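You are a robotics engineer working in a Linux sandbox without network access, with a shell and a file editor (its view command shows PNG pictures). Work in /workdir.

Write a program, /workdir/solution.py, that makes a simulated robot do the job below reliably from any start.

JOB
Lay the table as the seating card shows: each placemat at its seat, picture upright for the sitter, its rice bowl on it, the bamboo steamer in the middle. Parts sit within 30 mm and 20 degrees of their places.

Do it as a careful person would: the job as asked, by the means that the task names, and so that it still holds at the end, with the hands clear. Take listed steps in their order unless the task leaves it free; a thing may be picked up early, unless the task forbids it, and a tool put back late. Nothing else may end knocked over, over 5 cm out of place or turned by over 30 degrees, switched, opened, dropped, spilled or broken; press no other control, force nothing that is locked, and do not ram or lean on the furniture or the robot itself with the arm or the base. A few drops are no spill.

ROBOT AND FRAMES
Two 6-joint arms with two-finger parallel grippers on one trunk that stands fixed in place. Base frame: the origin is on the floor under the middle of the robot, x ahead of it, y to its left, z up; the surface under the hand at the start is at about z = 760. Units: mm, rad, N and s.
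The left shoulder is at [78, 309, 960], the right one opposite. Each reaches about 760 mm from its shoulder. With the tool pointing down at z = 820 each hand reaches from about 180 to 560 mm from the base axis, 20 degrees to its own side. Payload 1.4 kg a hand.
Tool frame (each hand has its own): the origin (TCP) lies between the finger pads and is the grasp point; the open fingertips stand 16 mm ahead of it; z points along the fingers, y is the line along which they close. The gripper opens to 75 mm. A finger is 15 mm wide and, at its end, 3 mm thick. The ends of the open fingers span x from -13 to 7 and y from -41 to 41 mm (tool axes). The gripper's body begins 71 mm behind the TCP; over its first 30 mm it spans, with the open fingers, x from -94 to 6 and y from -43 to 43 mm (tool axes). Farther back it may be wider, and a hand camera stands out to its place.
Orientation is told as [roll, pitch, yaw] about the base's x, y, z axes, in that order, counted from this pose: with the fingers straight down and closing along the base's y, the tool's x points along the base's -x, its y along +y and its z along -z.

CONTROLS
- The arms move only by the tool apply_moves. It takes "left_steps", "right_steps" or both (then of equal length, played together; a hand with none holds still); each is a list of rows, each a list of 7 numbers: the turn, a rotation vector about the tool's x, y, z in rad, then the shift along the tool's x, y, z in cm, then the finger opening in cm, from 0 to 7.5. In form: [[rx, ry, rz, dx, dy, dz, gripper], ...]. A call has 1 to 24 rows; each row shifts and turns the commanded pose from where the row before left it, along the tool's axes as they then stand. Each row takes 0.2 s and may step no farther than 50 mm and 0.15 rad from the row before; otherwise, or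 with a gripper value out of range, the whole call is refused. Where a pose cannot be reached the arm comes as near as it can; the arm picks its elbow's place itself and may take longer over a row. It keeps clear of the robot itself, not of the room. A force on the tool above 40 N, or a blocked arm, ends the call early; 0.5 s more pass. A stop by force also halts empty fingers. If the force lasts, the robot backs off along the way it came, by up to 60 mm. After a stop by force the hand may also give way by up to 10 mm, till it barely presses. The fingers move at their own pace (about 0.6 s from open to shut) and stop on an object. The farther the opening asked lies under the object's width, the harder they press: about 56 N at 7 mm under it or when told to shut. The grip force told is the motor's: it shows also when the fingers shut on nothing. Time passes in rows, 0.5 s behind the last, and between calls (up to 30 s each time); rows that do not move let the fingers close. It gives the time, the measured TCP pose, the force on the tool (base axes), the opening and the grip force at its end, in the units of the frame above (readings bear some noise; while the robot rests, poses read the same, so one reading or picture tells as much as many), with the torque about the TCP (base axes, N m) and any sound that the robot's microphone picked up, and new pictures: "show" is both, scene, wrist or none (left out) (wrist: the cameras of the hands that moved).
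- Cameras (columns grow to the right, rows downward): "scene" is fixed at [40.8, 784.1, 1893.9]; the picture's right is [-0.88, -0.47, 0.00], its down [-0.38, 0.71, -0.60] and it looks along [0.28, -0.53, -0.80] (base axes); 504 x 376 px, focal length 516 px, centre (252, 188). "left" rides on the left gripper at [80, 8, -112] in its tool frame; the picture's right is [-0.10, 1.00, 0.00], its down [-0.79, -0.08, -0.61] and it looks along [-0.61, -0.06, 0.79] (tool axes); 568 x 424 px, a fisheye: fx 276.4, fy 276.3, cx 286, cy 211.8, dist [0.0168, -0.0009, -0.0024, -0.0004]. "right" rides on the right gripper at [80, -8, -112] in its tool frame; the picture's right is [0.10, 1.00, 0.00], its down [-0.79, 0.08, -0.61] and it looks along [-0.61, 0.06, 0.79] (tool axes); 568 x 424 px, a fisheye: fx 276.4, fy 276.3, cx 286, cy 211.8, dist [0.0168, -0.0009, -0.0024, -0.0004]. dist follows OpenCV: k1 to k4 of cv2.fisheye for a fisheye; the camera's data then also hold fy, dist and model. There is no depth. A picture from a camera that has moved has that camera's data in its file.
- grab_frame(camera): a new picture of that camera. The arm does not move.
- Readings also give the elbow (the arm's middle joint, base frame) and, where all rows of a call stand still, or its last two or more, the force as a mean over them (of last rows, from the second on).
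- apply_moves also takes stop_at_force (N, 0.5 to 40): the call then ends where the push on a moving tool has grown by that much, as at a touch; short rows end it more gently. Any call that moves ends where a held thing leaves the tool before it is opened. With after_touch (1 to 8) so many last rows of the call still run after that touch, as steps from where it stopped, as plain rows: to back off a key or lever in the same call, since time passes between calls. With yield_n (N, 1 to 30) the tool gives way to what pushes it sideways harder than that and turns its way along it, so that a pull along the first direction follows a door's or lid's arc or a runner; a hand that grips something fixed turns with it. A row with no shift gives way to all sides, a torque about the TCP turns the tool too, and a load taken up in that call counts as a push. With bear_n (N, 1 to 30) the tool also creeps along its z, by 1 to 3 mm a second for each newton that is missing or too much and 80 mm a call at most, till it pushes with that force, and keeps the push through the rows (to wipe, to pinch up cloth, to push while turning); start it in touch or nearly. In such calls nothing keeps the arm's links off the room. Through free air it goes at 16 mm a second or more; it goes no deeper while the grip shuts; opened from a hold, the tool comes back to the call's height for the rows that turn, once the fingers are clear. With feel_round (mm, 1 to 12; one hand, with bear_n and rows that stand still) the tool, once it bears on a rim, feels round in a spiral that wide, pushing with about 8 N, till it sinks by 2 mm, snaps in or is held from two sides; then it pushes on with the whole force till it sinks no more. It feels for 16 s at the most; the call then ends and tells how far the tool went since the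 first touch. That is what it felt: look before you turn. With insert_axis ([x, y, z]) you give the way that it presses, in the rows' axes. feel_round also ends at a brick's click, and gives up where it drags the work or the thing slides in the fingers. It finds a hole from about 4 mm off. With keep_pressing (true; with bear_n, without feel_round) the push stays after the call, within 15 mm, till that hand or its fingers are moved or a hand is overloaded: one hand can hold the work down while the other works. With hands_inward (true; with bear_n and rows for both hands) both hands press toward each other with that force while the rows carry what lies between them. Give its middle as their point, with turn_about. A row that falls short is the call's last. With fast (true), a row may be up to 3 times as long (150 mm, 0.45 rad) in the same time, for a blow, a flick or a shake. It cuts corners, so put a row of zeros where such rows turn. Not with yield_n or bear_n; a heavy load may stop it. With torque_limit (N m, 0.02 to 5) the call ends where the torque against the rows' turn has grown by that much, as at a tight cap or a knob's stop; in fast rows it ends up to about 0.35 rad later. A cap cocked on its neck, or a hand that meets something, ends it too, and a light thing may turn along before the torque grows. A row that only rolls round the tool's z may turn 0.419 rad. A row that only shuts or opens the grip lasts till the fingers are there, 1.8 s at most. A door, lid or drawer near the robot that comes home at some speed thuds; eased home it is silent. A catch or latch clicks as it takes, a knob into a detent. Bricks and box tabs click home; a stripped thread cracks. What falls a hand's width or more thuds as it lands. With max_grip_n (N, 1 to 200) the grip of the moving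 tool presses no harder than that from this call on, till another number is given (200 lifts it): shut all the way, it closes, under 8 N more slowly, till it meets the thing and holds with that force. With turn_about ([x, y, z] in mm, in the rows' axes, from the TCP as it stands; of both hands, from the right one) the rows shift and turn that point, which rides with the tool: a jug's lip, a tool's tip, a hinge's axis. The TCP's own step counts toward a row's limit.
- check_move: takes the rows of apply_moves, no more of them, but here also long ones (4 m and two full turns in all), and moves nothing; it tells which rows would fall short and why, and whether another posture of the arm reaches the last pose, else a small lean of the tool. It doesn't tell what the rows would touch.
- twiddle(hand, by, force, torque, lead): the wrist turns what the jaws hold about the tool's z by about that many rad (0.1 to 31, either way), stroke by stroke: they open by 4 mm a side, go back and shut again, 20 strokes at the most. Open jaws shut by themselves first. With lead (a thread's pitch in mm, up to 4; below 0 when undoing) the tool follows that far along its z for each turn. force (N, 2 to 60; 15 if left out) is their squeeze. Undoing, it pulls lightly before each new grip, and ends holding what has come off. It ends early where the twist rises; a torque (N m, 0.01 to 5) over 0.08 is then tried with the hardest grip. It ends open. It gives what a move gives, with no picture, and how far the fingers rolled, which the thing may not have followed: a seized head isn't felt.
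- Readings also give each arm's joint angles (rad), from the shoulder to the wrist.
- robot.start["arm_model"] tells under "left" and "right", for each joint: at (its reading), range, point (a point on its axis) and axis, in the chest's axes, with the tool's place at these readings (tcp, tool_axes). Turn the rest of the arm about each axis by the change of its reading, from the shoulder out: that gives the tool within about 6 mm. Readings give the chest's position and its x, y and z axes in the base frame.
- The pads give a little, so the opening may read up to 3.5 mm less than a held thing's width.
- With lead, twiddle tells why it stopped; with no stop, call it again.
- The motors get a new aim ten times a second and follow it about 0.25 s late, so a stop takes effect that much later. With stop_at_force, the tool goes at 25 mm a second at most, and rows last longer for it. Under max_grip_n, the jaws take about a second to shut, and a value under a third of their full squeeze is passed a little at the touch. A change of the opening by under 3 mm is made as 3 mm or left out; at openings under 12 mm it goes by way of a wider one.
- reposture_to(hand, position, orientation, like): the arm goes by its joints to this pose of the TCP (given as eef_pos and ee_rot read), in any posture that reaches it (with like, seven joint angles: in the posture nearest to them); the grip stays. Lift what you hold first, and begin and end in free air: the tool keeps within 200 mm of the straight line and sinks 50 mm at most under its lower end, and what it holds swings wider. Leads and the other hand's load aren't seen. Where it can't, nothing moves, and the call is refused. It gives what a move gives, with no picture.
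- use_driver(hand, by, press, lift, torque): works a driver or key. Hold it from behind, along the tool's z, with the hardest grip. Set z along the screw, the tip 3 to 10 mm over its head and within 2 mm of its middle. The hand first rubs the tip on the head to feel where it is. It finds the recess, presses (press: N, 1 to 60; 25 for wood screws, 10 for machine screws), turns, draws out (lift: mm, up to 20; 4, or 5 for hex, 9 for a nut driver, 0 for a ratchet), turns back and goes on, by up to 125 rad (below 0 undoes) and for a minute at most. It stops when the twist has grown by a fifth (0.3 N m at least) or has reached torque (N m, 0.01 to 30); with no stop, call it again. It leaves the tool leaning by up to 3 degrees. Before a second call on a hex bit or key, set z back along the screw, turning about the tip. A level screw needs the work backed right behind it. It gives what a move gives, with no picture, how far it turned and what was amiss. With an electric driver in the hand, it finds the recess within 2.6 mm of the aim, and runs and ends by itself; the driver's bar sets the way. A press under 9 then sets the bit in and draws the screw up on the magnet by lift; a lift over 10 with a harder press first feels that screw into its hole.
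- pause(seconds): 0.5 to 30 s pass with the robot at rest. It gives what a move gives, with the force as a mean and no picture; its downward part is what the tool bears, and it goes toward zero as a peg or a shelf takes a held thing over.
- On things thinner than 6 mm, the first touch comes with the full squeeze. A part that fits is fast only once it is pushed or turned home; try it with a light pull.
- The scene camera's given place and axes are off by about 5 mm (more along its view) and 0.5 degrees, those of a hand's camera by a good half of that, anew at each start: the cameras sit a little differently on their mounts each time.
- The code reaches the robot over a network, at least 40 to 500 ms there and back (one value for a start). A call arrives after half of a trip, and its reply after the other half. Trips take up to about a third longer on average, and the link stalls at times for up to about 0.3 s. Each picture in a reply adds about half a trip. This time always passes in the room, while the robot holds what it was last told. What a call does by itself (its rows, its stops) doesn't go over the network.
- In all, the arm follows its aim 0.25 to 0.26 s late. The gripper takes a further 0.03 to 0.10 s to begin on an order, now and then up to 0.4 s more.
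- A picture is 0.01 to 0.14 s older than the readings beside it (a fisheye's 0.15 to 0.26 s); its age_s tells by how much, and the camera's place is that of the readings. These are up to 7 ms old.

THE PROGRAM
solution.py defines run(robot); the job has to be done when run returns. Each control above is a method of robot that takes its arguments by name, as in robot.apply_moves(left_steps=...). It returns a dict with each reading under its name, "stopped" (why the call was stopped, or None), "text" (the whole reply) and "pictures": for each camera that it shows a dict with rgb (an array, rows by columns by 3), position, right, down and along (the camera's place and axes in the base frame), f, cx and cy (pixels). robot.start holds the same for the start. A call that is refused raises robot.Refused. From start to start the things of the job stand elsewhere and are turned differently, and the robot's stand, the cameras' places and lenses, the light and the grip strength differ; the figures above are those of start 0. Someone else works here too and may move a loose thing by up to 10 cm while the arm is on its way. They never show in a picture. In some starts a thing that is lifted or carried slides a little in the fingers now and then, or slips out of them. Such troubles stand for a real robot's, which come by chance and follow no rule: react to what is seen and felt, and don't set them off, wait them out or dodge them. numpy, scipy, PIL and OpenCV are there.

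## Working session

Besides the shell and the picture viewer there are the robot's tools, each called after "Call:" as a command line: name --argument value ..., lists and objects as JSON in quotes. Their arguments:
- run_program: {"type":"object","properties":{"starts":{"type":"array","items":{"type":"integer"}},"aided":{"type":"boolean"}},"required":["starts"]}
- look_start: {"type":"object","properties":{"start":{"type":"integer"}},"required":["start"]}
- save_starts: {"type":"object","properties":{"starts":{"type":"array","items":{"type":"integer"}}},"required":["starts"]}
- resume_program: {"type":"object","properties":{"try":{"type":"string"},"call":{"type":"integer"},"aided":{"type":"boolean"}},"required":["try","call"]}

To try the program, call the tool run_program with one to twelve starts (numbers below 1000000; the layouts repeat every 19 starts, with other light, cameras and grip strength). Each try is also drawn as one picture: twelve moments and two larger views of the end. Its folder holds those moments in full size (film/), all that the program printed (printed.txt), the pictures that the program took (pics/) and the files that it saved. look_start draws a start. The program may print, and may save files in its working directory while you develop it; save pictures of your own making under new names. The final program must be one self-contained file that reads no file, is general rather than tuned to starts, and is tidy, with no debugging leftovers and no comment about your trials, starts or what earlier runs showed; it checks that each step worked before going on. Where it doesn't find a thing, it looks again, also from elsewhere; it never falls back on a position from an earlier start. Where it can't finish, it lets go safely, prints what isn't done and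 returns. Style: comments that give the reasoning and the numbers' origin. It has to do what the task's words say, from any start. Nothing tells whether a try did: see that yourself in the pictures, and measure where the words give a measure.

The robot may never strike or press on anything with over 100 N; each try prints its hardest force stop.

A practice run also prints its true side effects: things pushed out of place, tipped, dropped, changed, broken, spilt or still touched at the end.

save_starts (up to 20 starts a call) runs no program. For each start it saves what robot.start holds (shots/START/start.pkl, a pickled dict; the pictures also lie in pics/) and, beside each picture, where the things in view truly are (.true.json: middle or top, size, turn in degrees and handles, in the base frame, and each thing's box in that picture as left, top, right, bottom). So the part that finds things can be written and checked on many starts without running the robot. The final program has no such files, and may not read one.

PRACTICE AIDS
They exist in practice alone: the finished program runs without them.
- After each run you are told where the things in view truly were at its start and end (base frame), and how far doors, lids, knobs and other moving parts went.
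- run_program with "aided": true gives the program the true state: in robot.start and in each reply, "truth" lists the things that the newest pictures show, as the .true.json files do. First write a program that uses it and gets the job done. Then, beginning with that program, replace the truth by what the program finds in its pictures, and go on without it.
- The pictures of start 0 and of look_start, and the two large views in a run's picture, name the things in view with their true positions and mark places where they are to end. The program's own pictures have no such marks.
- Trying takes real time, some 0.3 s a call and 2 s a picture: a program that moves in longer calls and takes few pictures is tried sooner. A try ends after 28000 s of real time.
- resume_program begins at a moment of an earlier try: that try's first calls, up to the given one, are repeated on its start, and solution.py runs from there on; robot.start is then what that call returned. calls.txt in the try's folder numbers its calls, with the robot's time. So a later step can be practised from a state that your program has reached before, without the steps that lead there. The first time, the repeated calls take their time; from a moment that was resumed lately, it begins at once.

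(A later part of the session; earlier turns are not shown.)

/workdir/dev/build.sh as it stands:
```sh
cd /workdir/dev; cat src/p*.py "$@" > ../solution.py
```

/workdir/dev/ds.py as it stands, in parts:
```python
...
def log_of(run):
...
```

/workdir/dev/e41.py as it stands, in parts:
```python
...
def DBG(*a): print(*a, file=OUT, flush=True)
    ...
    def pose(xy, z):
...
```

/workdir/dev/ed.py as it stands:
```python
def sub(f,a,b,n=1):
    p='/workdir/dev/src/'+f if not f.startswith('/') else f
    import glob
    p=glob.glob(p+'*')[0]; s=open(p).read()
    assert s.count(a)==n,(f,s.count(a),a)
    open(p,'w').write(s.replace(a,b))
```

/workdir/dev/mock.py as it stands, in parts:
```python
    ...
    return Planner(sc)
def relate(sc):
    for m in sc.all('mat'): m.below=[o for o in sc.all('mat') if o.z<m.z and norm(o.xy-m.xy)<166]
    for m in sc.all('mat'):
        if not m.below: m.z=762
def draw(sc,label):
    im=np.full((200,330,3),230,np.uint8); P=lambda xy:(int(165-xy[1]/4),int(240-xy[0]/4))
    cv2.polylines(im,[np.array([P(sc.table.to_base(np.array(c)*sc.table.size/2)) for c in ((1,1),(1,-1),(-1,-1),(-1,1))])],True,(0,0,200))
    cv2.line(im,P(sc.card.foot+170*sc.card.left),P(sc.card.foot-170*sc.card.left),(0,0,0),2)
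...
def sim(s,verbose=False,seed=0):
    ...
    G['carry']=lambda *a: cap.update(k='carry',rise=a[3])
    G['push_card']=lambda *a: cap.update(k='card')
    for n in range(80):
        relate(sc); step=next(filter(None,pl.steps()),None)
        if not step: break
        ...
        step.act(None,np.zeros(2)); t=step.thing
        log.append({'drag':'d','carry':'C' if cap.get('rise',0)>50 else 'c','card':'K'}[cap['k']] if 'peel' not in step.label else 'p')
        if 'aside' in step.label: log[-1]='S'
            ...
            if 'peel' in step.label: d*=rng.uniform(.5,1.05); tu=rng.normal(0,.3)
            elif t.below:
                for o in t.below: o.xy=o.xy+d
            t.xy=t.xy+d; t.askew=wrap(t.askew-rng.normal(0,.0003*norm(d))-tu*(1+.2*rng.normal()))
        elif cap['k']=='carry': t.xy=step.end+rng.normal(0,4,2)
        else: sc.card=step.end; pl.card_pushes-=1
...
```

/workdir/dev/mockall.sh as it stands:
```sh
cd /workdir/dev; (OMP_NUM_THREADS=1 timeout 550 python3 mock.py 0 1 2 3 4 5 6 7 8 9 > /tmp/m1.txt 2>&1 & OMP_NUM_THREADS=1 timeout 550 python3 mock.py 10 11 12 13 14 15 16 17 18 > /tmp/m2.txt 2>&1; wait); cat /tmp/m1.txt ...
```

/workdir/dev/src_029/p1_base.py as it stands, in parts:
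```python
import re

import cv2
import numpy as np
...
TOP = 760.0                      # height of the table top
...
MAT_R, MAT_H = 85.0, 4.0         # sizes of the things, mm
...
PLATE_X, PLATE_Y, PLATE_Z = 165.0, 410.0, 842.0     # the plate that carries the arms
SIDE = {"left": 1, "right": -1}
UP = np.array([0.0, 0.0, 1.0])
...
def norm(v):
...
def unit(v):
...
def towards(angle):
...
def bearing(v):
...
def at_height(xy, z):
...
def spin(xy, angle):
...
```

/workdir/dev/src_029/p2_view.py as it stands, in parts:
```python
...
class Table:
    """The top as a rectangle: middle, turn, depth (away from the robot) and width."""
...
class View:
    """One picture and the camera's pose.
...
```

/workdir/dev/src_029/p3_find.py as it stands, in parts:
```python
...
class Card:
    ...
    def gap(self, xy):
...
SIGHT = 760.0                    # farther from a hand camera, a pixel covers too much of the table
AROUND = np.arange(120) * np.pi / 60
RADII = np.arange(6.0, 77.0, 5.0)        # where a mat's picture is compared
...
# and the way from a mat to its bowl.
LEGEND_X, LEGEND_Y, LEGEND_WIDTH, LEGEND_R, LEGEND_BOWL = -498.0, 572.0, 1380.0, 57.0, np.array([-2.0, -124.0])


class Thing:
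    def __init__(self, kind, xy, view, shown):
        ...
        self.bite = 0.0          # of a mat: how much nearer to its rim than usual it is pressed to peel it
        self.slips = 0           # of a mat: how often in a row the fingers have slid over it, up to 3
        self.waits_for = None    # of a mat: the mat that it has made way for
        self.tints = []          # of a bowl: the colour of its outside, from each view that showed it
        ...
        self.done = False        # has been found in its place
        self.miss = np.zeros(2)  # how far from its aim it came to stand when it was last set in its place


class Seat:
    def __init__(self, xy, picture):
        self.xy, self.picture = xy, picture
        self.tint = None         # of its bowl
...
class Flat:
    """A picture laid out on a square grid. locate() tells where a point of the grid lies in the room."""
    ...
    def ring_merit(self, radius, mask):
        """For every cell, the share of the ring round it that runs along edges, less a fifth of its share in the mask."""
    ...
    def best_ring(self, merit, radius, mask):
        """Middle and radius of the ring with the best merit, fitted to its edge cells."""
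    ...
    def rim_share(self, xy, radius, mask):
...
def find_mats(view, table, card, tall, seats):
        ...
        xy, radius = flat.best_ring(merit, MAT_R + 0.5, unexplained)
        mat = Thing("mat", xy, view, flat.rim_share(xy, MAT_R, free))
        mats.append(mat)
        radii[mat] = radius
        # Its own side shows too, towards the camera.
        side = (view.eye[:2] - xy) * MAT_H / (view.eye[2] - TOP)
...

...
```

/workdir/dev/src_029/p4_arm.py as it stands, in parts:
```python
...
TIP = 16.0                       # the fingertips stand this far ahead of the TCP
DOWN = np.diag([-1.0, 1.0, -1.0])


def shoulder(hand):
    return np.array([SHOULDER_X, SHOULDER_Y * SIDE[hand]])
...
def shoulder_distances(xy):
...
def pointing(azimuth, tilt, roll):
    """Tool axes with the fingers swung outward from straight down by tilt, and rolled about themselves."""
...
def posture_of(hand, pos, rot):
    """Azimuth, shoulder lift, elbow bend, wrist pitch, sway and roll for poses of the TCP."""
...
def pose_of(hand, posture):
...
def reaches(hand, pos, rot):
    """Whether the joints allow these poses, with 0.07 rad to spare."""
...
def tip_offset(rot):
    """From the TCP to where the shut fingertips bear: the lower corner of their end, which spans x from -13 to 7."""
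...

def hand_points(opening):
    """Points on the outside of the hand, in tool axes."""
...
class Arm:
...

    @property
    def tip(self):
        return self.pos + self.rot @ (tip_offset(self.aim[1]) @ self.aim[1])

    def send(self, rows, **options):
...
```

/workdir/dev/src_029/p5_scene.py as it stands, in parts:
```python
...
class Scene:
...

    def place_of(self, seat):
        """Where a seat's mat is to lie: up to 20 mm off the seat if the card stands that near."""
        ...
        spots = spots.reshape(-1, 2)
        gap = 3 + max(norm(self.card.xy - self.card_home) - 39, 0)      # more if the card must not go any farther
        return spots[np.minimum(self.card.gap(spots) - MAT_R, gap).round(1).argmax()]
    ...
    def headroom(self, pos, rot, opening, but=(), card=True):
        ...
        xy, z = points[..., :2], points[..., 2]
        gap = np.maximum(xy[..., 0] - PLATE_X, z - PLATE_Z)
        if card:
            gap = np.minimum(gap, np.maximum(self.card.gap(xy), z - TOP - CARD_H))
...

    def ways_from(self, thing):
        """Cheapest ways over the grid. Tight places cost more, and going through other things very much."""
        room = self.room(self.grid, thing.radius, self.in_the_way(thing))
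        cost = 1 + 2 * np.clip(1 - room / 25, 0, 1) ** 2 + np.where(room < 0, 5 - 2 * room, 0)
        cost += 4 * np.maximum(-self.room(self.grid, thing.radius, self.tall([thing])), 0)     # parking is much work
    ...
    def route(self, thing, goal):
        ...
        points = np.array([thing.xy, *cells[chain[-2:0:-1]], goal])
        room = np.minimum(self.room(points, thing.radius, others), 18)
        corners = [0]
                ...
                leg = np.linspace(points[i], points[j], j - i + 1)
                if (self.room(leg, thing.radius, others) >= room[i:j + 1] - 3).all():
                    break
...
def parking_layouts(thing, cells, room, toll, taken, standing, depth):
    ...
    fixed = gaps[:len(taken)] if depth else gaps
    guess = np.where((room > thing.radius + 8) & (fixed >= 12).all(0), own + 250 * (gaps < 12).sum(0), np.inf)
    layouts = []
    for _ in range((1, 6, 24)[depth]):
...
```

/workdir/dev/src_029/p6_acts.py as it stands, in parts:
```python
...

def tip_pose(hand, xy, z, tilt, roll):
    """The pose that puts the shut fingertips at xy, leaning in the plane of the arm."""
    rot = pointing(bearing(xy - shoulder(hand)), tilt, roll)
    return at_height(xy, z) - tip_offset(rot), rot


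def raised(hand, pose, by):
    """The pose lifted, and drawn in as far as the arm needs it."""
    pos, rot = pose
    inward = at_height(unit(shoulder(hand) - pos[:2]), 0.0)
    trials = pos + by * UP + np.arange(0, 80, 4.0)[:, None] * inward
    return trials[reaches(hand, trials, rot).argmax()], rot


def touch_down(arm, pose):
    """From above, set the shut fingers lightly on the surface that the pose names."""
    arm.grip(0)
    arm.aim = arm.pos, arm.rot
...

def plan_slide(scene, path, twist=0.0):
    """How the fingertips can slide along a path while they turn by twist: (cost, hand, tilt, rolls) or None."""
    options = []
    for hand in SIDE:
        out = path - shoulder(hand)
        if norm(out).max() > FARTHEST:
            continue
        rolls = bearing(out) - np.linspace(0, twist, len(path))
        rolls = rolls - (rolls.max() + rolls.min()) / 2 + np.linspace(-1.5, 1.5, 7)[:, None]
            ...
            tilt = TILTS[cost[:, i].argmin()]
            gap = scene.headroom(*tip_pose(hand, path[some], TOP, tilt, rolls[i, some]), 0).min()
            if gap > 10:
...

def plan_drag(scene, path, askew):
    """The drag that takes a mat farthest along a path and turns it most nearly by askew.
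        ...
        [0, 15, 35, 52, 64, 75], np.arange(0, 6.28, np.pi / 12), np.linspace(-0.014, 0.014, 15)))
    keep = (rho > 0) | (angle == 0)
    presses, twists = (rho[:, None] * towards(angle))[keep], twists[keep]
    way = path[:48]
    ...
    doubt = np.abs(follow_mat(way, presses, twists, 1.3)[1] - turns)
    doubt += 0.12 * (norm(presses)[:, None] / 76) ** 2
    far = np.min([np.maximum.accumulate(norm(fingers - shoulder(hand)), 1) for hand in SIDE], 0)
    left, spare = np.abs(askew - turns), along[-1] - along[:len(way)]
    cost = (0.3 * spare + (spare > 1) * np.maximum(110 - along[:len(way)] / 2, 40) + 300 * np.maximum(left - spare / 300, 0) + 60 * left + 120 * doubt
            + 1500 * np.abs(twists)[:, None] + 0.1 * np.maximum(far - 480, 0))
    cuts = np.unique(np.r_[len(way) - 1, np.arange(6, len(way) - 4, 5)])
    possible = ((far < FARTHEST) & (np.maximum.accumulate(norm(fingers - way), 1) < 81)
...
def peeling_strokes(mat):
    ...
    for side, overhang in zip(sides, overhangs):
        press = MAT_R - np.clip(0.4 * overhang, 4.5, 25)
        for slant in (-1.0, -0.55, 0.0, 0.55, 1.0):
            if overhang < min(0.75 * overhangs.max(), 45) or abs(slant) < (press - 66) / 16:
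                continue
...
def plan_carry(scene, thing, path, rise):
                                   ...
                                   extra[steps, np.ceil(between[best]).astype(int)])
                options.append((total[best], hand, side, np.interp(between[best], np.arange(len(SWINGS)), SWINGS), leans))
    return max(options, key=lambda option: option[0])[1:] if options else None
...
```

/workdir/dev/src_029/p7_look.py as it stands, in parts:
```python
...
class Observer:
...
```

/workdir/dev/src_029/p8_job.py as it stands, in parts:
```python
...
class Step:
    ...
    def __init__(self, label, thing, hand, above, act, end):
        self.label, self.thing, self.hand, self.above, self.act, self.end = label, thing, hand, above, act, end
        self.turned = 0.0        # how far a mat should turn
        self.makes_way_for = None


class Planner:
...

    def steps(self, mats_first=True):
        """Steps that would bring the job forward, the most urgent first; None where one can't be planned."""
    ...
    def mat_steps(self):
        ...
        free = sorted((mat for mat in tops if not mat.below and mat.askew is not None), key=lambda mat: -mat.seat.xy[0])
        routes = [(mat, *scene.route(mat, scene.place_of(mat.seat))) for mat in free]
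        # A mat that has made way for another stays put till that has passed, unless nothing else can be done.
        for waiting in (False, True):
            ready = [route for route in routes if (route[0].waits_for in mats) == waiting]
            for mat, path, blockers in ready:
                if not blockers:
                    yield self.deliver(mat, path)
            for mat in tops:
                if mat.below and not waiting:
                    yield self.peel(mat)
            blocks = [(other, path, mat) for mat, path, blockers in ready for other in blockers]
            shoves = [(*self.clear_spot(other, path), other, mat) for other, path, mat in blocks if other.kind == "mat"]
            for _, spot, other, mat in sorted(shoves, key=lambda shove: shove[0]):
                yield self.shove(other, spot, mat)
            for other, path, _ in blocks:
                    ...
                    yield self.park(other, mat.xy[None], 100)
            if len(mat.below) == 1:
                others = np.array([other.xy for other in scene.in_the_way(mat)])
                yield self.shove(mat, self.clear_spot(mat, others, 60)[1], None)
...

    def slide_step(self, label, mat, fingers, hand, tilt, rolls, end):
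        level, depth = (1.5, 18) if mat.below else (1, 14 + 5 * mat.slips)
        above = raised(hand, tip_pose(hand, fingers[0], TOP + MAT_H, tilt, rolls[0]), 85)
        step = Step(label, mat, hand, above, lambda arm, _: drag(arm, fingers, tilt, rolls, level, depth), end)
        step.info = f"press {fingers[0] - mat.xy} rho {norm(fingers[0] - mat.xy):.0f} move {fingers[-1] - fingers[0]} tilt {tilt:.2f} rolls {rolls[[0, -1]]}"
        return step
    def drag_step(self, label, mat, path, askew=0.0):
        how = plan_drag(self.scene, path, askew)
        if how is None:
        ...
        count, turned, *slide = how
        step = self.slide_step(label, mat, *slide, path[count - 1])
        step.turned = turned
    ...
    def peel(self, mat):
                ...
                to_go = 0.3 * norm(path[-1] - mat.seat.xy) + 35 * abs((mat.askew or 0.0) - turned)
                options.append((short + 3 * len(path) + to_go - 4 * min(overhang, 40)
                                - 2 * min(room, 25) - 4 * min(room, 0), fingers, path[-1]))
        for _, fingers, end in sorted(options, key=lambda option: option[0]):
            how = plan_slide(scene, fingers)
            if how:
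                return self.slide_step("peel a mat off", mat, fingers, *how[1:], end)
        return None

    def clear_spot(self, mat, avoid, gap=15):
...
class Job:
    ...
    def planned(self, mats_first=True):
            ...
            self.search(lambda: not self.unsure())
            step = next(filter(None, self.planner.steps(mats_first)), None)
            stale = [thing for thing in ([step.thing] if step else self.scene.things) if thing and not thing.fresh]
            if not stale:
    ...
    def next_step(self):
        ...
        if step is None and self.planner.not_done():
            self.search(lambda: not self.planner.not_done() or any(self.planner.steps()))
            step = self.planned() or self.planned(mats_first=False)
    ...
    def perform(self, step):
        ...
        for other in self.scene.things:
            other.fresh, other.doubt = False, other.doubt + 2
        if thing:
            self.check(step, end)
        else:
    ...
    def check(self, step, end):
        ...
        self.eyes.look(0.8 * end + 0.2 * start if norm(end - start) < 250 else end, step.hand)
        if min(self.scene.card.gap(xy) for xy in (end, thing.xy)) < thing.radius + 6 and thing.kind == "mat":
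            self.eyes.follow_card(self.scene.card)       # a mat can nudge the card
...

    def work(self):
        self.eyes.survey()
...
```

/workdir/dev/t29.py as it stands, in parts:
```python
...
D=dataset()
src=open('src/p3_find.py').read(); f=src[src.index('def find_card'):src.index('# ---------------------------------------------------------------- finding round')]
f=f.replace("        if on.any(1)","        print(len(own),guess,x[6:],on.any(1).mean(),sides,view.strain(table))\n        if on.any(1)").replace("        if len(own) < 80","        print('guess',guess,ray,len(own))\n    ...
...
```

```bash
cd /workdir/dev; python3 - <<'E'
from ed import sub
sub('p3','''        mat = Thing("mat", xy, view, flat.rim_share(xy, MAT_R, free))
        mats.append(mat)
        radii[mat] = radius
''','''        if all(norm(xy - other.xy) > SLIVER for other in mats):
            mats.append(Thing("mat", xy, view, flat.rim_share(xy, MAT_R, free)))
            radii[mats[-1]] = radius
        possible &= norm(flat.xy - flat.xy[np.unravel_index(merit.argmax(), merit.shape)]) > SLIVER - 6
''')
sub('p3','''AROUND = np.arange(120)''','''SLIVER = 17.0                    # a mat that peeps out less than this can't be told from the upper one's shadow
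AROUND = np.arange(120)''')
E
time OMP_NUM_THREADS=1 python3 t49.py; python3 - <<'E'
import pickle,numpy as np
R=pickle.load(open('/tmp/R.pkl','rb'))
for r in R:
    if r[3] and r[7]<9 and r[6]>9: print(r[:3],r[5],'%.0f %.0f'%(r[6],r[7]),r[9],r[11])
E
```

```text
TP 1143 {'pink': 129, 'brow': 226, 'dog ': 294, 'cat ': 291, 'rabb': 203} identified 867 err good [ 4.1  7.  11.1] FP 0 FP near<17 0 TP near<17 0
(5, '028_start0', 12) dog  10 7 False 0
(39, '028_start4', 24) rabb 10 8 False 0
(39, '028_start4', 24) dog  10 5 False 1
(39, '028_start4', 24) cat  10 4 False 0
(40, '028_start4', 25) rabb 9 7 True 0
(40, '028_start4', 25) dog  10 6 True 1
(40, '028_start4', 25) cat  10 5 False 0
(62, '028_start4', 68) dog  10 3 True 0
(65, '028_start4', 92) dog  12 7 True 0
(66, '028_start4', 96) dog  13 9 True 0
(66, '028_start4', 96) brow 10 9 False 0
(79, '029_start1', 19) rabb 10 7 True 0
(80, '029_start1', 21) brow 10 3 False 1
(84, '029_start1', 27) rabb 10 5 True 0
(86, '029_start1', 30) rabb 10 5 True 0
(100, '029_start1', 51) rabb 10 6 True 0
(102, '029_start1', 54) rabb 11 8 True 0
(107, '029_start1', 62) rabb 10 6 True 0
(183, '029_start12', 16) rabb 13 7 True 0
(183, '029_start12', 16) dog  10 5 True 1
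(183, '029_start12', 16) cat  11 5 False 0
(183, '029_start12', 16) brow 11 4 True 3
(184, '029_start12', 18) dog  10 6 True 1
(184, '029_start12', 18) cat  10 6 False 0
(187, '029_start12', 22) rabb 11 7 True 0
(189, '029_start12', 25) cat  10 7 False 0
(190, '029_start12', 26) rabb 13 5 True 0
(195, '029_start12', 35) rabb 10 4 True 0
(196, '029_start12', 36) rabb 10 3 True 0
(198, '029_start12', 40) rabb 12 6 True 1
(198, '029_start12', 40) pink 10 5 False 0
(228, '029_start3', 11) dog  13 6 False 0
real	2m14.642s
user	4m16.474s
sys	0m0.836s
```

```bash
cd /workdir/dev; cat > t50.py <<'E'
exec(open('ds.py').read())
import sys,re,time
from multiprocessing import Pool
def one(run):
    out=[]
    L=log_of(run); txt=open(f'/workdir/runs/{run}/dbg.txt').read()
    steps={int(m.group(2)):m for m in re.finditer(r'STEP (\d+) c(\d+) t\d+ (.*?) [lr] (\w+)\[ *(-?\d+) +(-?\d+)\](\S*) .*?press \[ *(\S+) +(\S+) *\]',txt)}
    for n,e in enumerate(L):
        if e['tag']!='last_look': continue
        c=max([k for k in steps if k<e['call']],default=None)
        if c is None or e['call']-c>5: continue
        m=steps[c]; xy=np.array([float(m.group(5)),float(m.group(6))]); t=Table(e['table'])
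        p=dict(e['pic']); p['rgb']=cv2.imdecode(p['rgb'],1)
        v=View(p,NS(hand=e['hand'],rot=e['rot'],pos=e['pos'],bias=e['bias']))
        lv=1+('/' in m.group(7))
        flat=Flat(v,xy-130,xy+130,2.0,lambda p:at_height(p,TOP+MAT_H*lv))
        merit=flat.ring_merit(MAT_R+.5,flat.seen)*(norm(flat.xy-xy)<16); p,r=flat.best_ring(merit,MAT_R+.5,flat.seen)
        sh=flat.rim_share(p,MAT_R,flat.seen)
        tr=min((np.array(x['centre'][:2]) for x in e['truth'] if m.group(4) in x['name']),key=norm,default=np.full(2,np.nan))
        out.append((run,e['hand'],*(p-xy),r,merit.max(),sh,*(tr-xy),lv))
    return out
if __name__=='__main__':
    with Pool(2) as P: R=P.map(one,sys.argv[1:])
    for rr in R:
        for h in SIDE:
            A=np.array([r[2:] for r in rr if r[1]==h]); A=A[np.isfinite(A).all(1)&(norm(A[:,5:7])<20)]; g=A[:,3]>.12; A=A[g]
            d=A[:,:2]-A[:,5:7]
            print(rr[0][0],h,len(A),'of',len(g),'map err mean',A[:,5:7].mean(0),'sd',A[:,5:7].std(0),'| hover err mean',-d.mean(0),'sd',d.std(0),'max',np.abs(d-d.mean(0)).max(),'r',A[:,2].mean().round(1),A[:,2].std().round(1))
E
time OMP_NUM_THREADS=1 python3 t50.py 029_start1 029_start12 029_start3 029_start5
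```

```text
029_start1 left 11 of 11 map err mean [-2.5 -0.7] sd [1.4 2.3] | hover err mean [-2.7  0.4] sd [2.1 1.9] max 3.3409301657081043 r 86.1 1.1
029_start1 right 14 of 17 map err mean [-1.1 -3.1] sd [1.9 1.7] | hover err mean [-0.8 -3.3] sd [2.9 4.9] max 7.647266276987562 r 86.5 1.4
029_start12 left 12 of 12 map err mean [0.8 0.6] sd [2.3 7. ] | hover err mean [-2.8  3.4] sd [3.4 4. ] max 9.86033398303382 r 85.3 1.0
029_start12 right 9 of 11 map err mean [ 1.9 -1.1] sd [1.4 4.2] | hover err mean [ 0.5 -2. ] sd [2.7 4.6] max 10.59416077598789 r 86.0 1.0
029_start3 left 7 of 7 map err mean [1.4 0.4] sd [1.7 2.3] | hover err mean [-0.1  1.8] sd [2.1 3.4] max 5.930767891426111 r 85.1 0.6
029_start3 right 16 of 16 map err mean [1.1 1.9] sd [1.2 2.2] | hover err mean [0.1 1.6] sd [1.2 1.9] max 3.6462520081664813 r 84.9 0.7
029_start5 left 53 of 53 map err mean [ 3.4 -0.2] sd [1.  1.7] | hover err mean [0.5 4. ] sd [1.  2.6] max 9.589794399453488 r 87.7 0.7
029_start5 right 22 of 22 map err mean [4.  0.9] sd [1.1 1.8] | hover err mean [ 3.2 -4.5] sd [0.8 1.6] max 5.306499114210056 r 87.0 0.5
real	0m2.196s
user	0m2.907s
sys	0m0.148s
```

```bash
cd /workdir/dev; python3 - <<'E'
from ed import sub
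import re
# ---- p4
sub('p4','''def hand_points(opening):''','''def tip_pose(hand, xy, z, tilt, roll):
    """The pose that puts the shut fingertips at xy, leaning in the plane of the arm."""
    rot = pointing(bearing(xy - shoulder(hand)), tilt, roll)
    return at_height(xy, z) - tip_offset(rot), rot


def pressing(hand, xy, z, tilt, roll, push):
    """The command that makes the fingertips push so (N) at that pose: each soft joint is told to go as much
    farther as it will yield. Far out that is over 5 degrees at the wrist."""
    pos, rot = tip_pose(hand, xy, z, tilt, roll)
    posture, corner = posture_of(hand, pos, rot), np.einsum("...i,...ij->...j", tip_offset(rot), rot)
    moved, turned = pose_of(hand, posture[..., None, :] + 1e-3 * JOINTS)
    levers = (moved + dot(turned, corner[..., None, None, :]) - at_height(xy, z)[..., None, :]) / 1e-3
    return pose_of(hand, posture + dot(levers, push[..., None, :]) / STIFFNESS @ JOINTS)


def hand_points(opening):''')
sub('p4','''DOWN = np.diag([-1.0, 1.0, -1.0])
''','''DOWN = np.diag([-1.0, 1.0, -1.0])
STIFFNESS = np.repeat([80e3, 10e3], 3)       # N mm a rad, as measured: shoulder and elbow, and the wrist's joints
JOINTS = np.eye(6) + np.outer([0, 1, 1, 0, 0, 0], np.eye(6)[3])      # what each does to the posture (see posture_of)
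''')
sub('p4','''    @property
    def tip(self):
        return self.pos + self.rot @ (tip_offset(self.aim[1]) @ self.aim[1])
''','''    def tip(self, tilt, roll):
        """Where that corner of the fingertips is which bears at this tilt and roll."""
        rot = pointing(0.0, tilt, roll)
        return self.pos + self.rot @ (tip_offset(rot) @ rot)
''')
# ---- p6
s=open('src/p6_acts.py').read()
a=s.index('def tip_pose('); b=s.index('def raised(')
s=s[:a]+s[b:]
a=s.index('def touch_down('); b=s.index('def plan_slide(')
s=s[:a]+'''def touch_down(arm, pose, beyond):
    """From above, set the shut fingers on the surface that the pose names, and tell them to go so much beyond."""
    arm.aim, arm.opening = (arm.pos, arm.rot), 0.0
    arm.move(raised(arm.hand, pose, 16), 20)
    arm.move((pose[0] - beyond * UP, pose[1]), 3.5)       # under 20 mm a second the touch is soft


def drag(arm, path, tilt, rolls, level, force):
    """Slide the fingertips along a path, pressing on the mat that lies at this level.

    They are told to push down, and forward against the mat's friction (0.6 as measured). The joints' own
    friction is worth 7 mm of depth more, and a lead that is set anew every few points by how far they trailed.
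    """
    arm.grip(0)
    touch_down(arm, tip_pose(arm.hand, path[0], TOP + level * MAT_H, tilt, rolls[0]), 7)
    tip = arm.tip(tilt, rolls[0])
    arm.move(pressing(arm.hand, path[0], tip[2] - 7, tilt, rolls[0], -force * UP), 5)
    course = bearing(np.gradient(path, axis=0))
    pushes, lead = force * at_height(0.6 * towards(course), -1.0), 5 * towards(course[0])
    for first in range(1, len(path), 5):
        part = slice(first, first + 5)
        leads = np.array([spin(lead, angle - course[first - 1]) for angle in course[part]])
        arm.follow(*pressing(arm.hand, path[part] + leads, tip[2] - 7, tilt, rolls[part], pushes[part]), 20)
        tip = arm.tip(tilt, rolls[part][-1])
        DBG("  slide err", path[part][-1] - tip[:2], "lead", leads[-1], "z", round(tip[2]), "F", round(norm(arm.force)))
        lead = leads[-1] + 0.8 * (path[part][-1] - tip[:2])
        lead *= min(1, 25 / (norm(lead) + 1e-9))
    for _ in range(2):
        short = path[-1] - arm.tip(tilt, rolls[-1])[:2]
        if not 3 < norm(short) < 25:
            break
        arm.shift(at_height(short, 0.0), 8)
    # Take the sideways pull out of the soft arm first, or it would flick the mat as it rises.
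    arm.follow([arm.pos - 4 * UP, arm.pos + 10 * UP], [arm.rot] * 2, 8)
    arm.move(raised(arm.hand, arm.aim, 75), 30)


def skim(arm, mat, path, tilt, roll):
    """Feel whether a mat lies on another; if so, push it by its side, which leaves the lower one behind.

    In motion the arm holds its height to some 3 mm only. So the fingertips start too low and rise slowly:
    for a good part of the way they pass over the lower mat and still meet the upper.
    """
    arm.grip(0)
    heights = []
    for xy in (path[7], path[0]):
        if heights:
            arm.follow(*tip_pose(arm.hand, path[[7, 0]], TOP + 32, tilt, roll), 14)
        touch_down(arm, tip_pose(arm.hand, xy, TOP + (0 if heights else 2 * MAT_H), tilt, roll), 18)
        arm.shift(0 * UP, 1, rest=1)
        heights.append(arm.tip(tilt, roll)[2])
    top, table = heights
    layers = round((top - table) / MAT_H)
    mat.single = layers < 2
    DBG("  skim: thick %.1f" % (top - table))
    if not mat.single:
        underside = (top + table + (layers - 2) * MAT_H) / 2
        z = table
        for _ in range(8):
            arm.follow(*tip_pose(arm.hand, path[:1], z, tilt, roll), 4, rest=1)
            if arm.tip(tilt, roll)[2] > underside - 2:
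                break
            z += 3
        for first, height in zip(range(1, len(path), 2), np.linspace(0, 4, len(path) // 2)):
            DBG("   h %.1f" % (arm.tip(tilt, roll)[2] - table))
            z += 0.5 * (underside + height - arm.tip(tilt, roll)[2])
            arm.follow(*tip_pose(arm.hand, path[first:first + 2], z, tilt, roll), 8)
    arm.move(raised(arm.hand, arm.aim, 85), 30)


def plan_skim(scene, mat):
    """A sweep from the bare table into a mat: (hand, path of the fingertips, tilt, roll) or None.

    It goes round a shoulder, as the joints that set the height then rest, and the fingers' straight back leads.
    """
    options = []
    for hand, sense, length in product(SIDE, (1, -1), (100, 65)):
        out = mat.xy - shoulder(hand)
        along = np.arange(-MAT_R - 28, length - MAT_R, 7.5)
        path = shoulder(hand) + norm(out) * towards(bearing(out) + sense * along / norm(out))
        way = mat.xy + np.linspace(0, length, 10)[:, None] * unit(mat.xy - path[3])
        able = reaches(hand, *tip_pose(hand, path, TOP + 8, TILTS[5:, None], 1.2 * sense)).all(1)
        tilt = TILTS[5 + able.argmax()]
        hard, soft = scene.room(way, MAT_R, scene.tall()), scene.room(way[:7], MAT_R, scene.in_the_way(mat))
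        if (able.any() and scene.room(path[0], 18, scene.all("mat")) > 0 and hard[1:].min() > min(hard[0], 10)
                and soft.min() > -8 and scene.headroom(*tip_pose(hand, path, TOP, tilt, 1.2 * sense), 0).min() > 10):
            cost = 0.3 * norm(way[-1] - (mat.seat.xy if mat.seat else scene.middle)) + 100 * tilt - length
            options.append((cost + mat.luck(), hand, path, tilt, 1.2 * sense))
    return min(options, key=lambda option: option[0])[1:] if options else None


'''+s[b:]
open('src/p6_acts.py','w').write(s)
sub('p1','import re\n','import re\nfrom itertools import product\n')
sub('p6','''    options = []
    for hand in SIDE:
        out = path - shoulder(hand)
''','''    options = []
    # The command runs some 25 mm ahead of the fingertips, and it too must keep off the robot.
    ahead = np.vstack([path[:-1], path[-1] + 25 * unit(path[-1] - path[-2])])
    for hand in SIDE:
        out = path - shoulder(hand)
''')
sub('p6','''scene.headroom(*tip_pose(hand, path[some], TOP, tilt, rolls[i, some]), 0).min()''','''scene.headroom(*tip_pose(hand, ahead[some], TOP, tilt, rolls[i, some]), 0).min()''')
sub('p6','''def plan_drag(scene, path, askew):''','''def plan_drag(scene, mat, path, askew):''')
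sub('p6','''    keep = (rho > 0) | (angle == 0)
''','''    keep = ((rho > 0) | (angle == 0)) & (rho <= max(75 - 11 * mat.fails, 52))      # it may have missed the rim
''')
sub('p6','''    doubt += 0.12 * (norm(presses)[:, None] / 76) ** 2
''','''    doubt += 0.12 * (norm(presses)[:, None] / 76) ** 2 * np.minimum(along[:len(way)] / 60, 1)
    # As it turns about the fingers, an error in the turn is one in its place: keep that off the card.
    nudge = np.maximum.accumulate(np.maximum(1.5 * doubt * norm(presses)[:, None] - scene.card.gap(way) + MAT_R, 0), 1)
''')
sub('p6','''    cost = (0.3 * spare + (spare > 1) * np.maximum(110 - along[:len(way)] / 2, 40) + 300 * np.maximum(left - spare / 300, 0) + 60 * left + 120 * doubt
            + 1500 * np.abs(twists)[:, None] + 0.1 * np.maximum(far - 480, 0))''','''    cost = (0.3 * spare + (spare > 1) * np.maximum(110 - along[:len(way)] / 2, 40)
            + 300 * np.maximum(left - spare / 300, 0) + 60 * left + 120 * doubt + (3 + scene.card_strayed() / 5) * nudge
            + 1500 * np.abs(twists)[:, None] + 0.1 * np.maximum(far - 480, 0))''')
sub('p6','''        press = MAT_R - np.clip(0.4 * overhang, 4.5, 25)
''','''        press = MAT_R - np.clip(0.4 * overhang, 7, 25)
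''')
sub('p6','''            if overhang < min(0.75 * overhangs.max(), 45) or''','''            if overhang < np.clip(0.75 * overhangs.max(), SLIVER - 2, 45) or''')
sub('p6','''options.append((total[best], hand, side,''','''options.append((total[best] + thing.luck(), hand, side,''')
# ---- p3
sub('p3','''        self.slips = 0           # of a mat: how often in a row the fingers have slid over it, up to 3
''','''        self.single = False      # of a mat: known to hide no other
        self.fails = 0           # how often in a row it didn't go where it should
''')
sub('p3','''from its aim it came to stand when it was last set in its place
''','''from its aim it came to stand when it was last set in its place

    def luck(self):
        """A cost by chance, so that what has failed is tried in another way."""
        return CHANCE.uniform(0, 50 * self.fails)
''')
sub('p3','''class Thing:''','''CHANCE = np.random.default_rng(0)


class Thing:''')
s=open('src/p3_find.py').read().replace('-124.0])\n\n\nCHANCE','-124.0])\nCHANCE'); open('src/p3_find.py','w').write(s)
# ---- p5
sub('p5','''    def place_of(self, seat):''','''    def may_hide(self, mat):
        """Whether a mat that is missing could lie right under this one."""
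        return self.missing("mat") and not (mat.single or mat.below or self.above(mat))

    def card_strayed(self):
        return norm(self.card.xy - self.card_home)

    def place_of(self, seat):''')
sub('p5','max(norm(self.card.xy - self.card_home) - 39, 0)','max(self.card_strayed() - 39, 0)')
sub('p5','''        gap = np.maximum(xy[..., 0] - PLATE_X, z - PLATE_Z)
''','''        gap = np.maximum(xy[..., 0] - PLATE_X - 12, z - PLATE_Z)        # the robot itself keeps that far off it
''')
sub('p5','''    def ways_from(self, thing):
        """Cheapest ways over the grid. Tight places cost more, and going through other things very much."""
        room = self.room(self.grid, thing.radius, self.in_the_way(thing))
''','''    def leeway(self, xy, thing):
        """The room that a thing would have at xy. The card gets a wider berth: it can't be put back."""
        return np.minimum(self.room(xy, thing.radius, self.in_the_way(thing)), self.card.gap(xy) - thing.radius - 15)

    def ways_from(self, thing):
        """Cheapest ways over the grid. Tight places cost more, and going through other things very much."""
        room = self.leeway(self.grid, thing)
''')
sub('p5','np.minimum(self.room(points, thing.radius, others), 18)','np.minimum(self.leeway(points, thing), 18)')
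sub('p5','(self.room(leg, thing.radius, others) >= room[i:j + 1] - 3)','(self.leeway(leg, thing) >= room[i:j + 1] - 3)')
sub('p5','''    guess = np.where((room > thing.radius + 8) & (fixed >= 12).all(0), own + 250 * (gaps < 12).sum(0), np.inf)
''','''    fit = (room > thing.radius + 8) & (fixed >= 12).all(0) & (norm(cells - thing.xy) > 30)
    guess = np.where(fit, own + 250 * (gaps < 12).sum(0), np.inf)
''')
# ---- p8
sub('p8','''        self.turned = 0.0        # how far a mat should turn
''','''        self.turned = 0.0        # how far a mat should turn
        self.way = [end]         # of its middle
''')
sub('p8','''        routes = [(mat, *scene.route(mat, scene.place_of(mat.seat))) for mat in free]
        # A mat that has made way for another stays put till that has passed, unless nothing else can be done.
        for waiting in (False, True):
            ready = [route for route in routes if (route[0].waits_for in mats) == waiting]
            for mat, path, blockers in ready:
                if not blockers:
                    yield self.deliver(mat, path)
            for mat in tops:
                if mat.below and not waiting:
                    yield self.peel(mat)
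''','''        routes = [(mat, *scene.route(mat, scene.place_of(mat.seat))) for mat in free]
        suspects = [mat for mat in scene.all("mat") if scene.may_hide(mat)]
        # A mat that has made way for another stays put till that has passed, and one that may hide another
        # till it has been felt, unless nothing else can be done.
        for waiting in (False, True):
            ready = [route for route in routes if (route[0].waits_for in mats or route[0] in suspects) == waiting]
            for mat, path, blockers in ready:
                if not blockers:
                    yield self.deliver(mat, path)
            if not waiting:
                yield from (self.skim(mat) for mat in suspects)
                for mat in [mat for mat in tops if mat.below]:
                    yield from (way(mat) for way in (self.peel, self.skim)[::-1 if mat.fails == 2 else 1])
''')
sub('p8','''        for mat in tops:
            for other in sorted(scene.tall()''','''        for mat in tops + suspects:
            for other in sorted(scene.tall()''')
sub('p8','''            if len(mat.below) == 1:
''','''            if len(mat.below) == 1 or mat in suspects:
''')
a='''    def slide_step(self, label, mat, fingers, hand, tilt, rolls, end):
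        level, depth = (1.5, 18) if mat.below else (1, 14 + 5 * mat.slips)
        above = raised(hand, tip_pose(hand, fingers[0], TOP + MAT_H, tilt, rolls[0]), 85)
        step = Step(label, mat, hand, above, lambda arm, _: drag(arm, fingers, tilt, rolls, level, depth), end)
'''
sub('p8',a,'''    def slide_step(self, label, mat, fingers, hand, tilt, rolls, way):
        # A mat follows the fingers from about 2 N on, two of them from 4 N.
        level, force = (1.5, 4.5) if mat.below or self.scene.may_hide(mat) else (1, 3.5)
        force += min(mat.fails, 2)
        above = raised(hand, tip_pose(hand, fingers[0], TOP + MAT_H, tilt, rolls[0]), 85)
        step = Step(label, mat, hand, above, lambda arm, _: drag(arm, fingers, tilt, rolls, level, force), way[-1])
        step.way = way
''')
sub('p8','plan_drag(self.scene, path, askew)','plan_drag(self.scene, mat, path, askew)')
sub('p8','*slide, path[count - 1])','*slide, path[:count])')
sub('p8','''                options.append((short + 3 * len(path) + to_go - 4 * min(overhang, 40)
                                - 2 * min(room, 25) - 4 * min(room, 0), fingers, path[-1]))
        for _, fingers, end in sorted(options, key=lambda option: option[0]):
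            how = plan_slide(scene, fingers)
            if how:
                return self.slide_step("peel a mat off", mat, fingers, *how[1:], end)
        return None
''','''                far = 0.4 * max(shoulder_distances(fingers).max(1).min() - 540, 0)
                options.append((short + 3 * len(path) + to_go - 4 * min(overhang, 40) + far + mat.luck()
                                - 2 * min(room, 25) - 4 * min(room, 0), fingers, path))
        for _, fingers, path in sorted(options, key=lambda option: option[0]):
            how = plan_slide(scene, fingers)
            if how:
                return self.slide_step("peel a mat off", mat, fingers, *how[1:], path)
        return None

    def skim(self, mat):
        how = plan_skim(self.scene, mat)
        if how is None:
            return None
        hand, path, tilt, roll = how
        above = raised(hand, tip_pose(hand, path[7], TOP + MAT_H, tilt, roll), 85)
        return Step("skim a mat off", mat, hand, above, lambda arm, _: skim(arm, mat, path, tilt, roll),
                    mat.xy + 0.4 * (path[-1] - path[4]))
''')
sub('p8','''            step = next(filter(None, self.planner.steps(mats_first)), None)
''','''            step = self.planner.choose(mats_first)
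''')
sub('p8','''    def steps(self, mats_first=True):''','''    def choose(self, mats_first=True):
        """The most urgent step. What has failed three times in a row waits, if anything else can be done."""
        first = None
        for step in filter(None, self.steps(mats_first)):
            if not step.thing or step.thing.fails < 3:
                return step
            first = first or step
        return first

    def steps(self, mats_first):''')
sub('p8','any(self.planner.steps()))','self.planner.choose())')
sub('p8','''            other.fresh, other.doubt = False, other.doubt + 2
''','''            other.fresh, other.doubt = False, other.doubt + 2
            other.fails = other.fails if other is thing else min(other.fails, 2)
''')
s=open('src/p8_job.py').read()
a=s.index('        if min(self.scene.card.gap(xy) for xy in (end'); b=s.index('    def work(self)')
s=s[:a]+'''        if thing.kind == "mat" and self.scene.card.gap(np.vstack([step.way, thing.xy])).min() < MAT_R + 10:
            self.eyes.follow_card(self.scene.card)       # a mat can nudge the card
        if step.label.startswith("set"):
            thing.miss = (thing.xy - step.end) * (norm(end - start) < 60 and norm(thing.xy - step.end) < 28)
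        failed = norm(thing.xy - start) < 0.6 * norm(step.end - start) - 4
        if step.label.startswith("skim"):
            failed = not thing.single and (failed or not thing.below)
        if step.label.startswith("peel") and thing.below:
            self.eyes.inspect(thing, step.hand)
            # If the lower mat came along, the press lay too far in; if nothing moved, it missed the rim.
            if any(norm(lower.xy - xy) > 8 + 0.4 * norm(thing.xy - start) for lower, xy in below):
                thing.bite, failed = min(thing.bite + 3.5, 7), True
            else:
                thing.bite = max(thing.bite - 3, -12) if norm(thing.xy - start) < 12 else 0.0
        elif step.label.startswith("peel"):
            thing.single = all(norm(lower.xy - thing.xy) > MAT_R and lower in self.scene.things for lower, _ in below)
        thing.fails = (thing.fails + 1) * failed

'''+s[b:]
open('src/p8_job.py','w').write(s)
sub('p8','''            self.search(lambda: not self.planner.not_done() or self.planner.choose())
''','''            self.search(lambda: not self.planner.not_done() or self.planner.choose())
            if self.scene.missing("mat") and self.searches:
                for mat in self.scene.all("mat"):
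                    mat.single = False       # one of them was felt wrongly
''')
E
grep -n "\.slips\|\.tip\b\|\.tip\[" src/*.py | head; sed -n '/def shoulder_distances/,/^$/p' src/p4_arm.py
```

```text
src/p6_acts.py:30:    tip = arm.tip(tilt, rolls[0])
src/p6_acts.py:38:        tip = arm.tip(tilt, rolls[part][-1])
src/p6_acts.py:43:        short = path[-1] - arm.tip(tilt, rolls[-1])[:2]
src/p6_acts.py:65:        heights.append(arm.tip(tilt, roll)[2])
src/p6_acts.py:75:            if arm.tip(tilt, roll)[2] > underside - 2:
src/p6_acts.py:79:            DBG("   h %.1f" % (arm.tip(tilt, roll)[2] - table))
src/p6_acts.py:80:            z += 0.5 * (underside + height - arm.tip(tilt, roll)[2])
def shoulder_distances(xy):
    return np.array([norm(xy - shoulder(hand)) for hand in SIDE])
```

```bash
cd /workdir/dev; python3 - <<'E'
from ed import sub
sub('p6','''        z = table
''','''        z = table + 3
''')
f='/workdir/dev/mock.py'
sub(f,'''def relate(sc):
''','''def relate(sc):
    if not hasattr(sc,'true'): sc.true=sc.all('mat')
    for m in sc.true:
        m.cover=next((o for o in sc.true if o.z>m.z and norm(o.xy-m.xy)<17),None)
        if m.cover and m in sc.things: sc.things.remove(m)
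        if not m.cover and m not in sc.things: sc.things.append(m)
''')
sub(f,"        if not m.below: m.z=762","        if not m.below and not any(o.cover is m for o in sc.true): m.z=762")
sub(f,"    G['push_card']","    G['skim']=lambda arm,mat,path,tilt,roll: cap.update(k='skim',d=unit(path[-1]-path[4]))\n    G['push_card']")
sub(f,"step=next(filter(None,pl.steps()),None)","step=pl.choose()")
sub(f,"'card':'K'}","'card':'K','skim':'M'}")
sub(f,"""            elif t.below:
                for o in t.below: o.xy=o.xy+d
""","""            else:
                for o in t.below+[o for o in sc.true if o.cover is t]: o.xy=o.xy+d
            if 'peel' in step.label: t.single=True
""")
sub(f,"        elif cap['k']=='carry'","""        elif cap['k']=='skim':
            t.single=t.z<764
            if not t.single: t.xy=t.xy+cap['d']*rng.uniform(25,60)
            else: log[-1]='m'
        elif cap['k']=='carry'""")
E
sh mockall.sh
```

```text
0 26 kkkpMppdppdddSddddddcccccc ok cardgap [65, 8] 2s
1 27 kkkKKpMppdppdddddddddcccccc ok cardgap [-17, 126] 3s
2 25 kkkppMpdppdddSdddddcccccc ok cardgap [-3, 60] 2s
3 27 kkkKKpMppdppdddSdddddcccccc ok cardgap [120, -6] 2s
4 28 kkkKKpMppdppddddSdddddcccccc ok cardgap [-23, 133] 3s
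5 27 kkkKKpppdSMppdddSddddcccccc ok cardgap [54, -12] 3s
6 26 kkkppppdmddMppddddddcccccc ok cardgap [28, 28] 2s
7 25 HkkpMppdppdddSdddddcccccc ok cardgap [28, 28] 2s
8 28 kkkKKppppdmddMpppdddddcccccc ok cardgap [80, -6] 3s
9 25 kkkpMppdppdddSdddddcccccc ok cardgap [28, 28] 2s
10 23 kkkpMppdppdddSdddcccccc ok cardgap [52, -1] 2s
11 28 kkkppppdmddSSdddMppdddcccccc ok cardgap [28, 28] 2s
12 26 kkkKKpMppdppdddSddddcccccc ok cardgap [-11, 54] 2s
13 25 kkkpMppdpppddSSddddcccccc ok cardgap [28, 28] 2s
14 24 kkkpMppdppdddSddddcccccc ok cardgap [28, 28] 2s
15 26 kkkKKpMppdppdddSddddcccccc ok cardgap [56, -11] 2s
16 38 kkkKKppMpppdTddTdSkkpppSSdSSddddcccccc ok cardgap [124, -8] 5s
17 30 kkkpMMpppdTdpppddddSddddcccccc ok cardgap [28, 28] 3s
18 29 HkkKpppddmdTdMppdSdddddcccccc ok cardgap [96, 0] 3s
```

```bash
cd /workdir; sh dev/build.sh logtail.py; python3 -c "import ast;ast.parse(open('solution.py').read())"
```

```text
(no output)
```

Call:
run_program --starts '[20,24,16,7]' --aided true

```text
start 20: the program ran to its end; ended at 1044 s after 580 calls; force stops 0; side effects: none; picture: runs/033_start20/film.png
truly, at the start (base frame, mm): cat placemat middle [496.0, -110.0, 762.0], turned -28.0 degrees; rice bowl middle [355.0, 164.0, 789.0], turned 174.0 degrees; rabbit placemat middle [551.0, 73.0, 766.0], turned -158.0 degrees; rice bowl middle [311.0, 321.0, 789.0], turned 84.0 degrees; pink bear placemat middle [560.0, 74.0, 762.0], turned 87.0 degrees; rice bowl middle [515.0, 283.0, 789.0], turned 41.0 degrees; brown bear placemat middle [489.0, -28.0, 770.0], turned -166.0 degrees; rice bowl middle [346.0, -484.0, 789.0], turned -51.0 degrees; dog placemat middle [517.0, -97.0, 766.0], turned 47.0 degrees; rice bowl middle [318.0, -233.0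, 789.0], turned -88.0 degrees; bamboo steamer middle [567.0, -380.0, 786.0], turned -37.0 degrees
truly, at the end (base frame, mm): cat placemat middle [328.0, -30.0, 762.0], turned -83.0 degrees; rice bowl middle [321.0, -29.0, 793.0], turned 140.0 degrees; rabbit placemat middle [527.0, 505.0, 762.0], turned -173.0 degrees; rice bowl middle [537.0, 494.0, 793.0], turned 107.0 degrees; pink bear placemat middle [701.0, 294.0, 762.0], turned 99.0 degrees; rice bowl middle [704.0, 283.0, 793.0], turned 95.0 degrees; brown bear placemat middle [735.0, -269.0, 762.0], turned 90.0 degrees; rice bowl middle [732.0, -286.0, 793.0], turned -76.0 degrees; dog placemat middle [589.0, -523.0, 762.0], turned -2.0 degrees; rice bowl middle [592.0, -519.0, 793.0], turned -48.0 degrees; bamboo steamer middle [545.0, -17.0, 786.0], turned -130.0 degrees
A move through the air was cut short: left arm: out of reach
The table is laid.
steps 31 time 1044 looks 98 cpu 106

start 24: the program ran to its end; ended at 1172 s after 662 calls; force stops 0; side effects: none; picture: runs/033_start24/film.png
truly, at the start (base frame, mm): cat placemat middle [431.0, -40.0, 762.0], turned -35.0 degrees; rice bowl middle [249.0, 238.0, 789.0], turned 7.0 degrees; rabbit placemat middle [509.0, 134.0, 766.0], turned -165.0 degrees; rice bowl middle [302.0, 436.0, 789.0], turned -124.0 degrees; pink bear placemat middle [518.0, 134.0, 762.0], turned 80.0 degrees; rice bowl middle [479.0, 362.0, 789.0], turned -78.0 degrees; brown bear placemat middle [434.0, 42.0, 770.0], turned -173.0 degrees; rice bowl middle [300.0, -442.0, 789.0], turned -109.0 degrees; dog placemat middle [454.0, -30.0, 766.0], turned 40.0 degrees; rice bowl middle [268.0, -254.0, 789.0], turned -20.0 degrees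; bamboo steamer middle [514.0, -339.0, 786.0], turned 137.0 degrees; seating card middle [707.0, -14.0, 874.0], turned -93.0 degrees
truly, at the end (base frame, mm): cat placemat middle [275.0, 24.0, 762.0], turned -89.0 degrees; rice bowl middle [269.0, 21.0, 793.0], turned -34.0 degrees; rabbit placemat middle [474.0, 538.0, 762.0], turned 174.0 degrees; rice bowl middle [473.0, 544.0, 793.0], turned -122.0 degrees; pink bear placemat middle [645.0, 310.0, 762.0], turned 103.0 degrees; rice bowl middle [649.0, 323.0, 793.0], turned -148.0 degrees; brown bear placemat middle [684.0, -251.0, 762.0], turned 92.0 degrees; rice bowl middle [687.0, -252.0, 793.0], turned 163.0 degrees; dog placemat middle [541.0, -460.0, 762.0], turned 7.0 degrees; rice bowl middle [532.0, -466.0, 793.0], turned -29.0 degrees; bamboo steamer middle [493.0, 29.0, 786.0], turned -104.0 degrees
Did not park a bowl: something is not where it was seen
Could not set a bowl in its place: left arm: stopped in row 9 (left hand): the held thing left the tool; the commanded pose is now the measured one
The table is laid.
steps 38 time 1172 looks 113 cpu 109

start 16: the program ran to its end; ended at 870 s after 530 calls; force stops 0; side effects: none; picture: runs/033_start16/film.png
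truly, at the start (base frame, mm): cat placemat middle [438.0, -112.0, 762.0], turned -18.0 degrees; rice bowl middle [259.0, 187.0, 789.0], turned -176.0 degrees; rabbit placemat middle [460.0, 77.0, 766.0], turned -148.0 degrees; rice bowl middle [254.0, 398.0, 789.0], turned 140.0 degrees; pink bear placemat middle [468.0, 80.0, 762.0], turned 97.0 degrees; rice bowl middle [459.0, 338.0, 789.0], turned 164.0 degrees; brown bear placemat middle [416.0, -33.0, 770.0], turned -156.0 degrees; rice bowl middle [364.0, -535.0, 789.0], turned -170.0 degrees; dog placemat middle [456.0, -96.0, 766.0], turned 57.0 degrees; rice bowl middle [255.0, -256.0, 789.0], turned -95.0 degrees; bamboo steamer middle [499.0, -340.0, 786.0], turned 173.0 degrees
truly, at the end (base frame, mm): cat placemat middle [281.0, -39.0, 762.0], turned -90.0 degrees; rice bowl middle [275.0, -44.0, 793.0], turned 163.0 degrees; rabbit placemat middle [476.0, 499.0, 762.0], turned 179.0 degrees; rice bowl middle [481.0, 500.0, 793.0], turned 114.0 degrees; pink bear placemat middle [661.0, 278.0, 762.0], turned 94.0 degrees; rice bowl middle [660.0, 275.0, 793.0], turned 87.0 degrees; brown bear placemat middle [675.0, -288.0, 762.0], turned 90.0 degrees; rice bowl middle [675.0, -298.0, 793.0], turned 134.0 degrees; dog placemat middle [547.0, -510.0, 762.0], turned 9.0 degrees; rice bowl middle [538.0, -506.0, 793.0], turned -81.0 degrees; bamboo steamer middle [512.0, -24.0, 786.0], turned -171.0 degrees
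Did not drag a mat to its seat: something is not where it was seen
The table is laid.
steps 31 time 870 looks 93 cpu 95

start 7: the program ran to its end; ended at 1028 s after 494 calls; force stops 0; side effects: none; picture: runs/033_start7/film.png
truly, at the start (base frame, mm): cat placemat middle [452.0, -56.0, 762.0], turned -27.0 degrees; rice bowl middle [293.0, 231.0, 789.0], turned -100.0 degrees; rabbit placemat middle [501.0, 129.0, 766.0], turned -157.0 degrees; rice bowl middle [280.0, 439.0, 789.0], turned 119.0 degrees; pink bear placemat middle [510.0, 130.0, 762.0], turned 88.0 degrees; rice bowl middle [502.0, 368.0, 789.0], turned -65.0 degrees; brown bear placemat middle [442.0, 26.0, 770.0], turned -165.0 degrees; rice bowl middle [289.0, -417.0, 789.0], turned 146.0 degrees; dog placemat middle [473.0, -42.0, 766.0], turned 48.0 degrees; rice bowl middle [296.0, -248.0, 789.0], turned -72.0 degrees; bamboo steamer middle [504.0, -311.0, 786.0], turned -153.0 degrees
truly, at the end (base frame, mm): cat placemat middle [283.0, 7.0, 762.0], turned -87.0 degrees; rice bowl middle [274.0, 0.0, 793.0], turned -130.0 degrees; rabbit placemat middle [479.0, 541.0, 762.0], turned -176.0 degrees; rice bowl middle [476.0, 546.0, 793.0], turned 110.0 degrees; pink bear placemat middle [654.0, 333.0, 762.0], turned 89.0 degrees; rice bowl middle [656.0, 332.0, 793.0], turned 1.0 degrees; brown bear placemat middle [690.0, -236.0, 762.0], turned 97.0 degrees; rice bowl middle [689.0, -237.0, 793.0], turned -50.0 degrees; dog placemat middle [542.0, -478.0, 762.0], turned -8.0 degrees; rice bowl middle [542.0, -469.0, 793.0], turned -104.0 degrees; bamboo steamer middle [504.0, 20.0, 786.0], turned -179.0 degrees
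Did not park a steamer: something is not where it was seen
The table is laid.
steps 29 time 1028 looks 87 cpu 88
```

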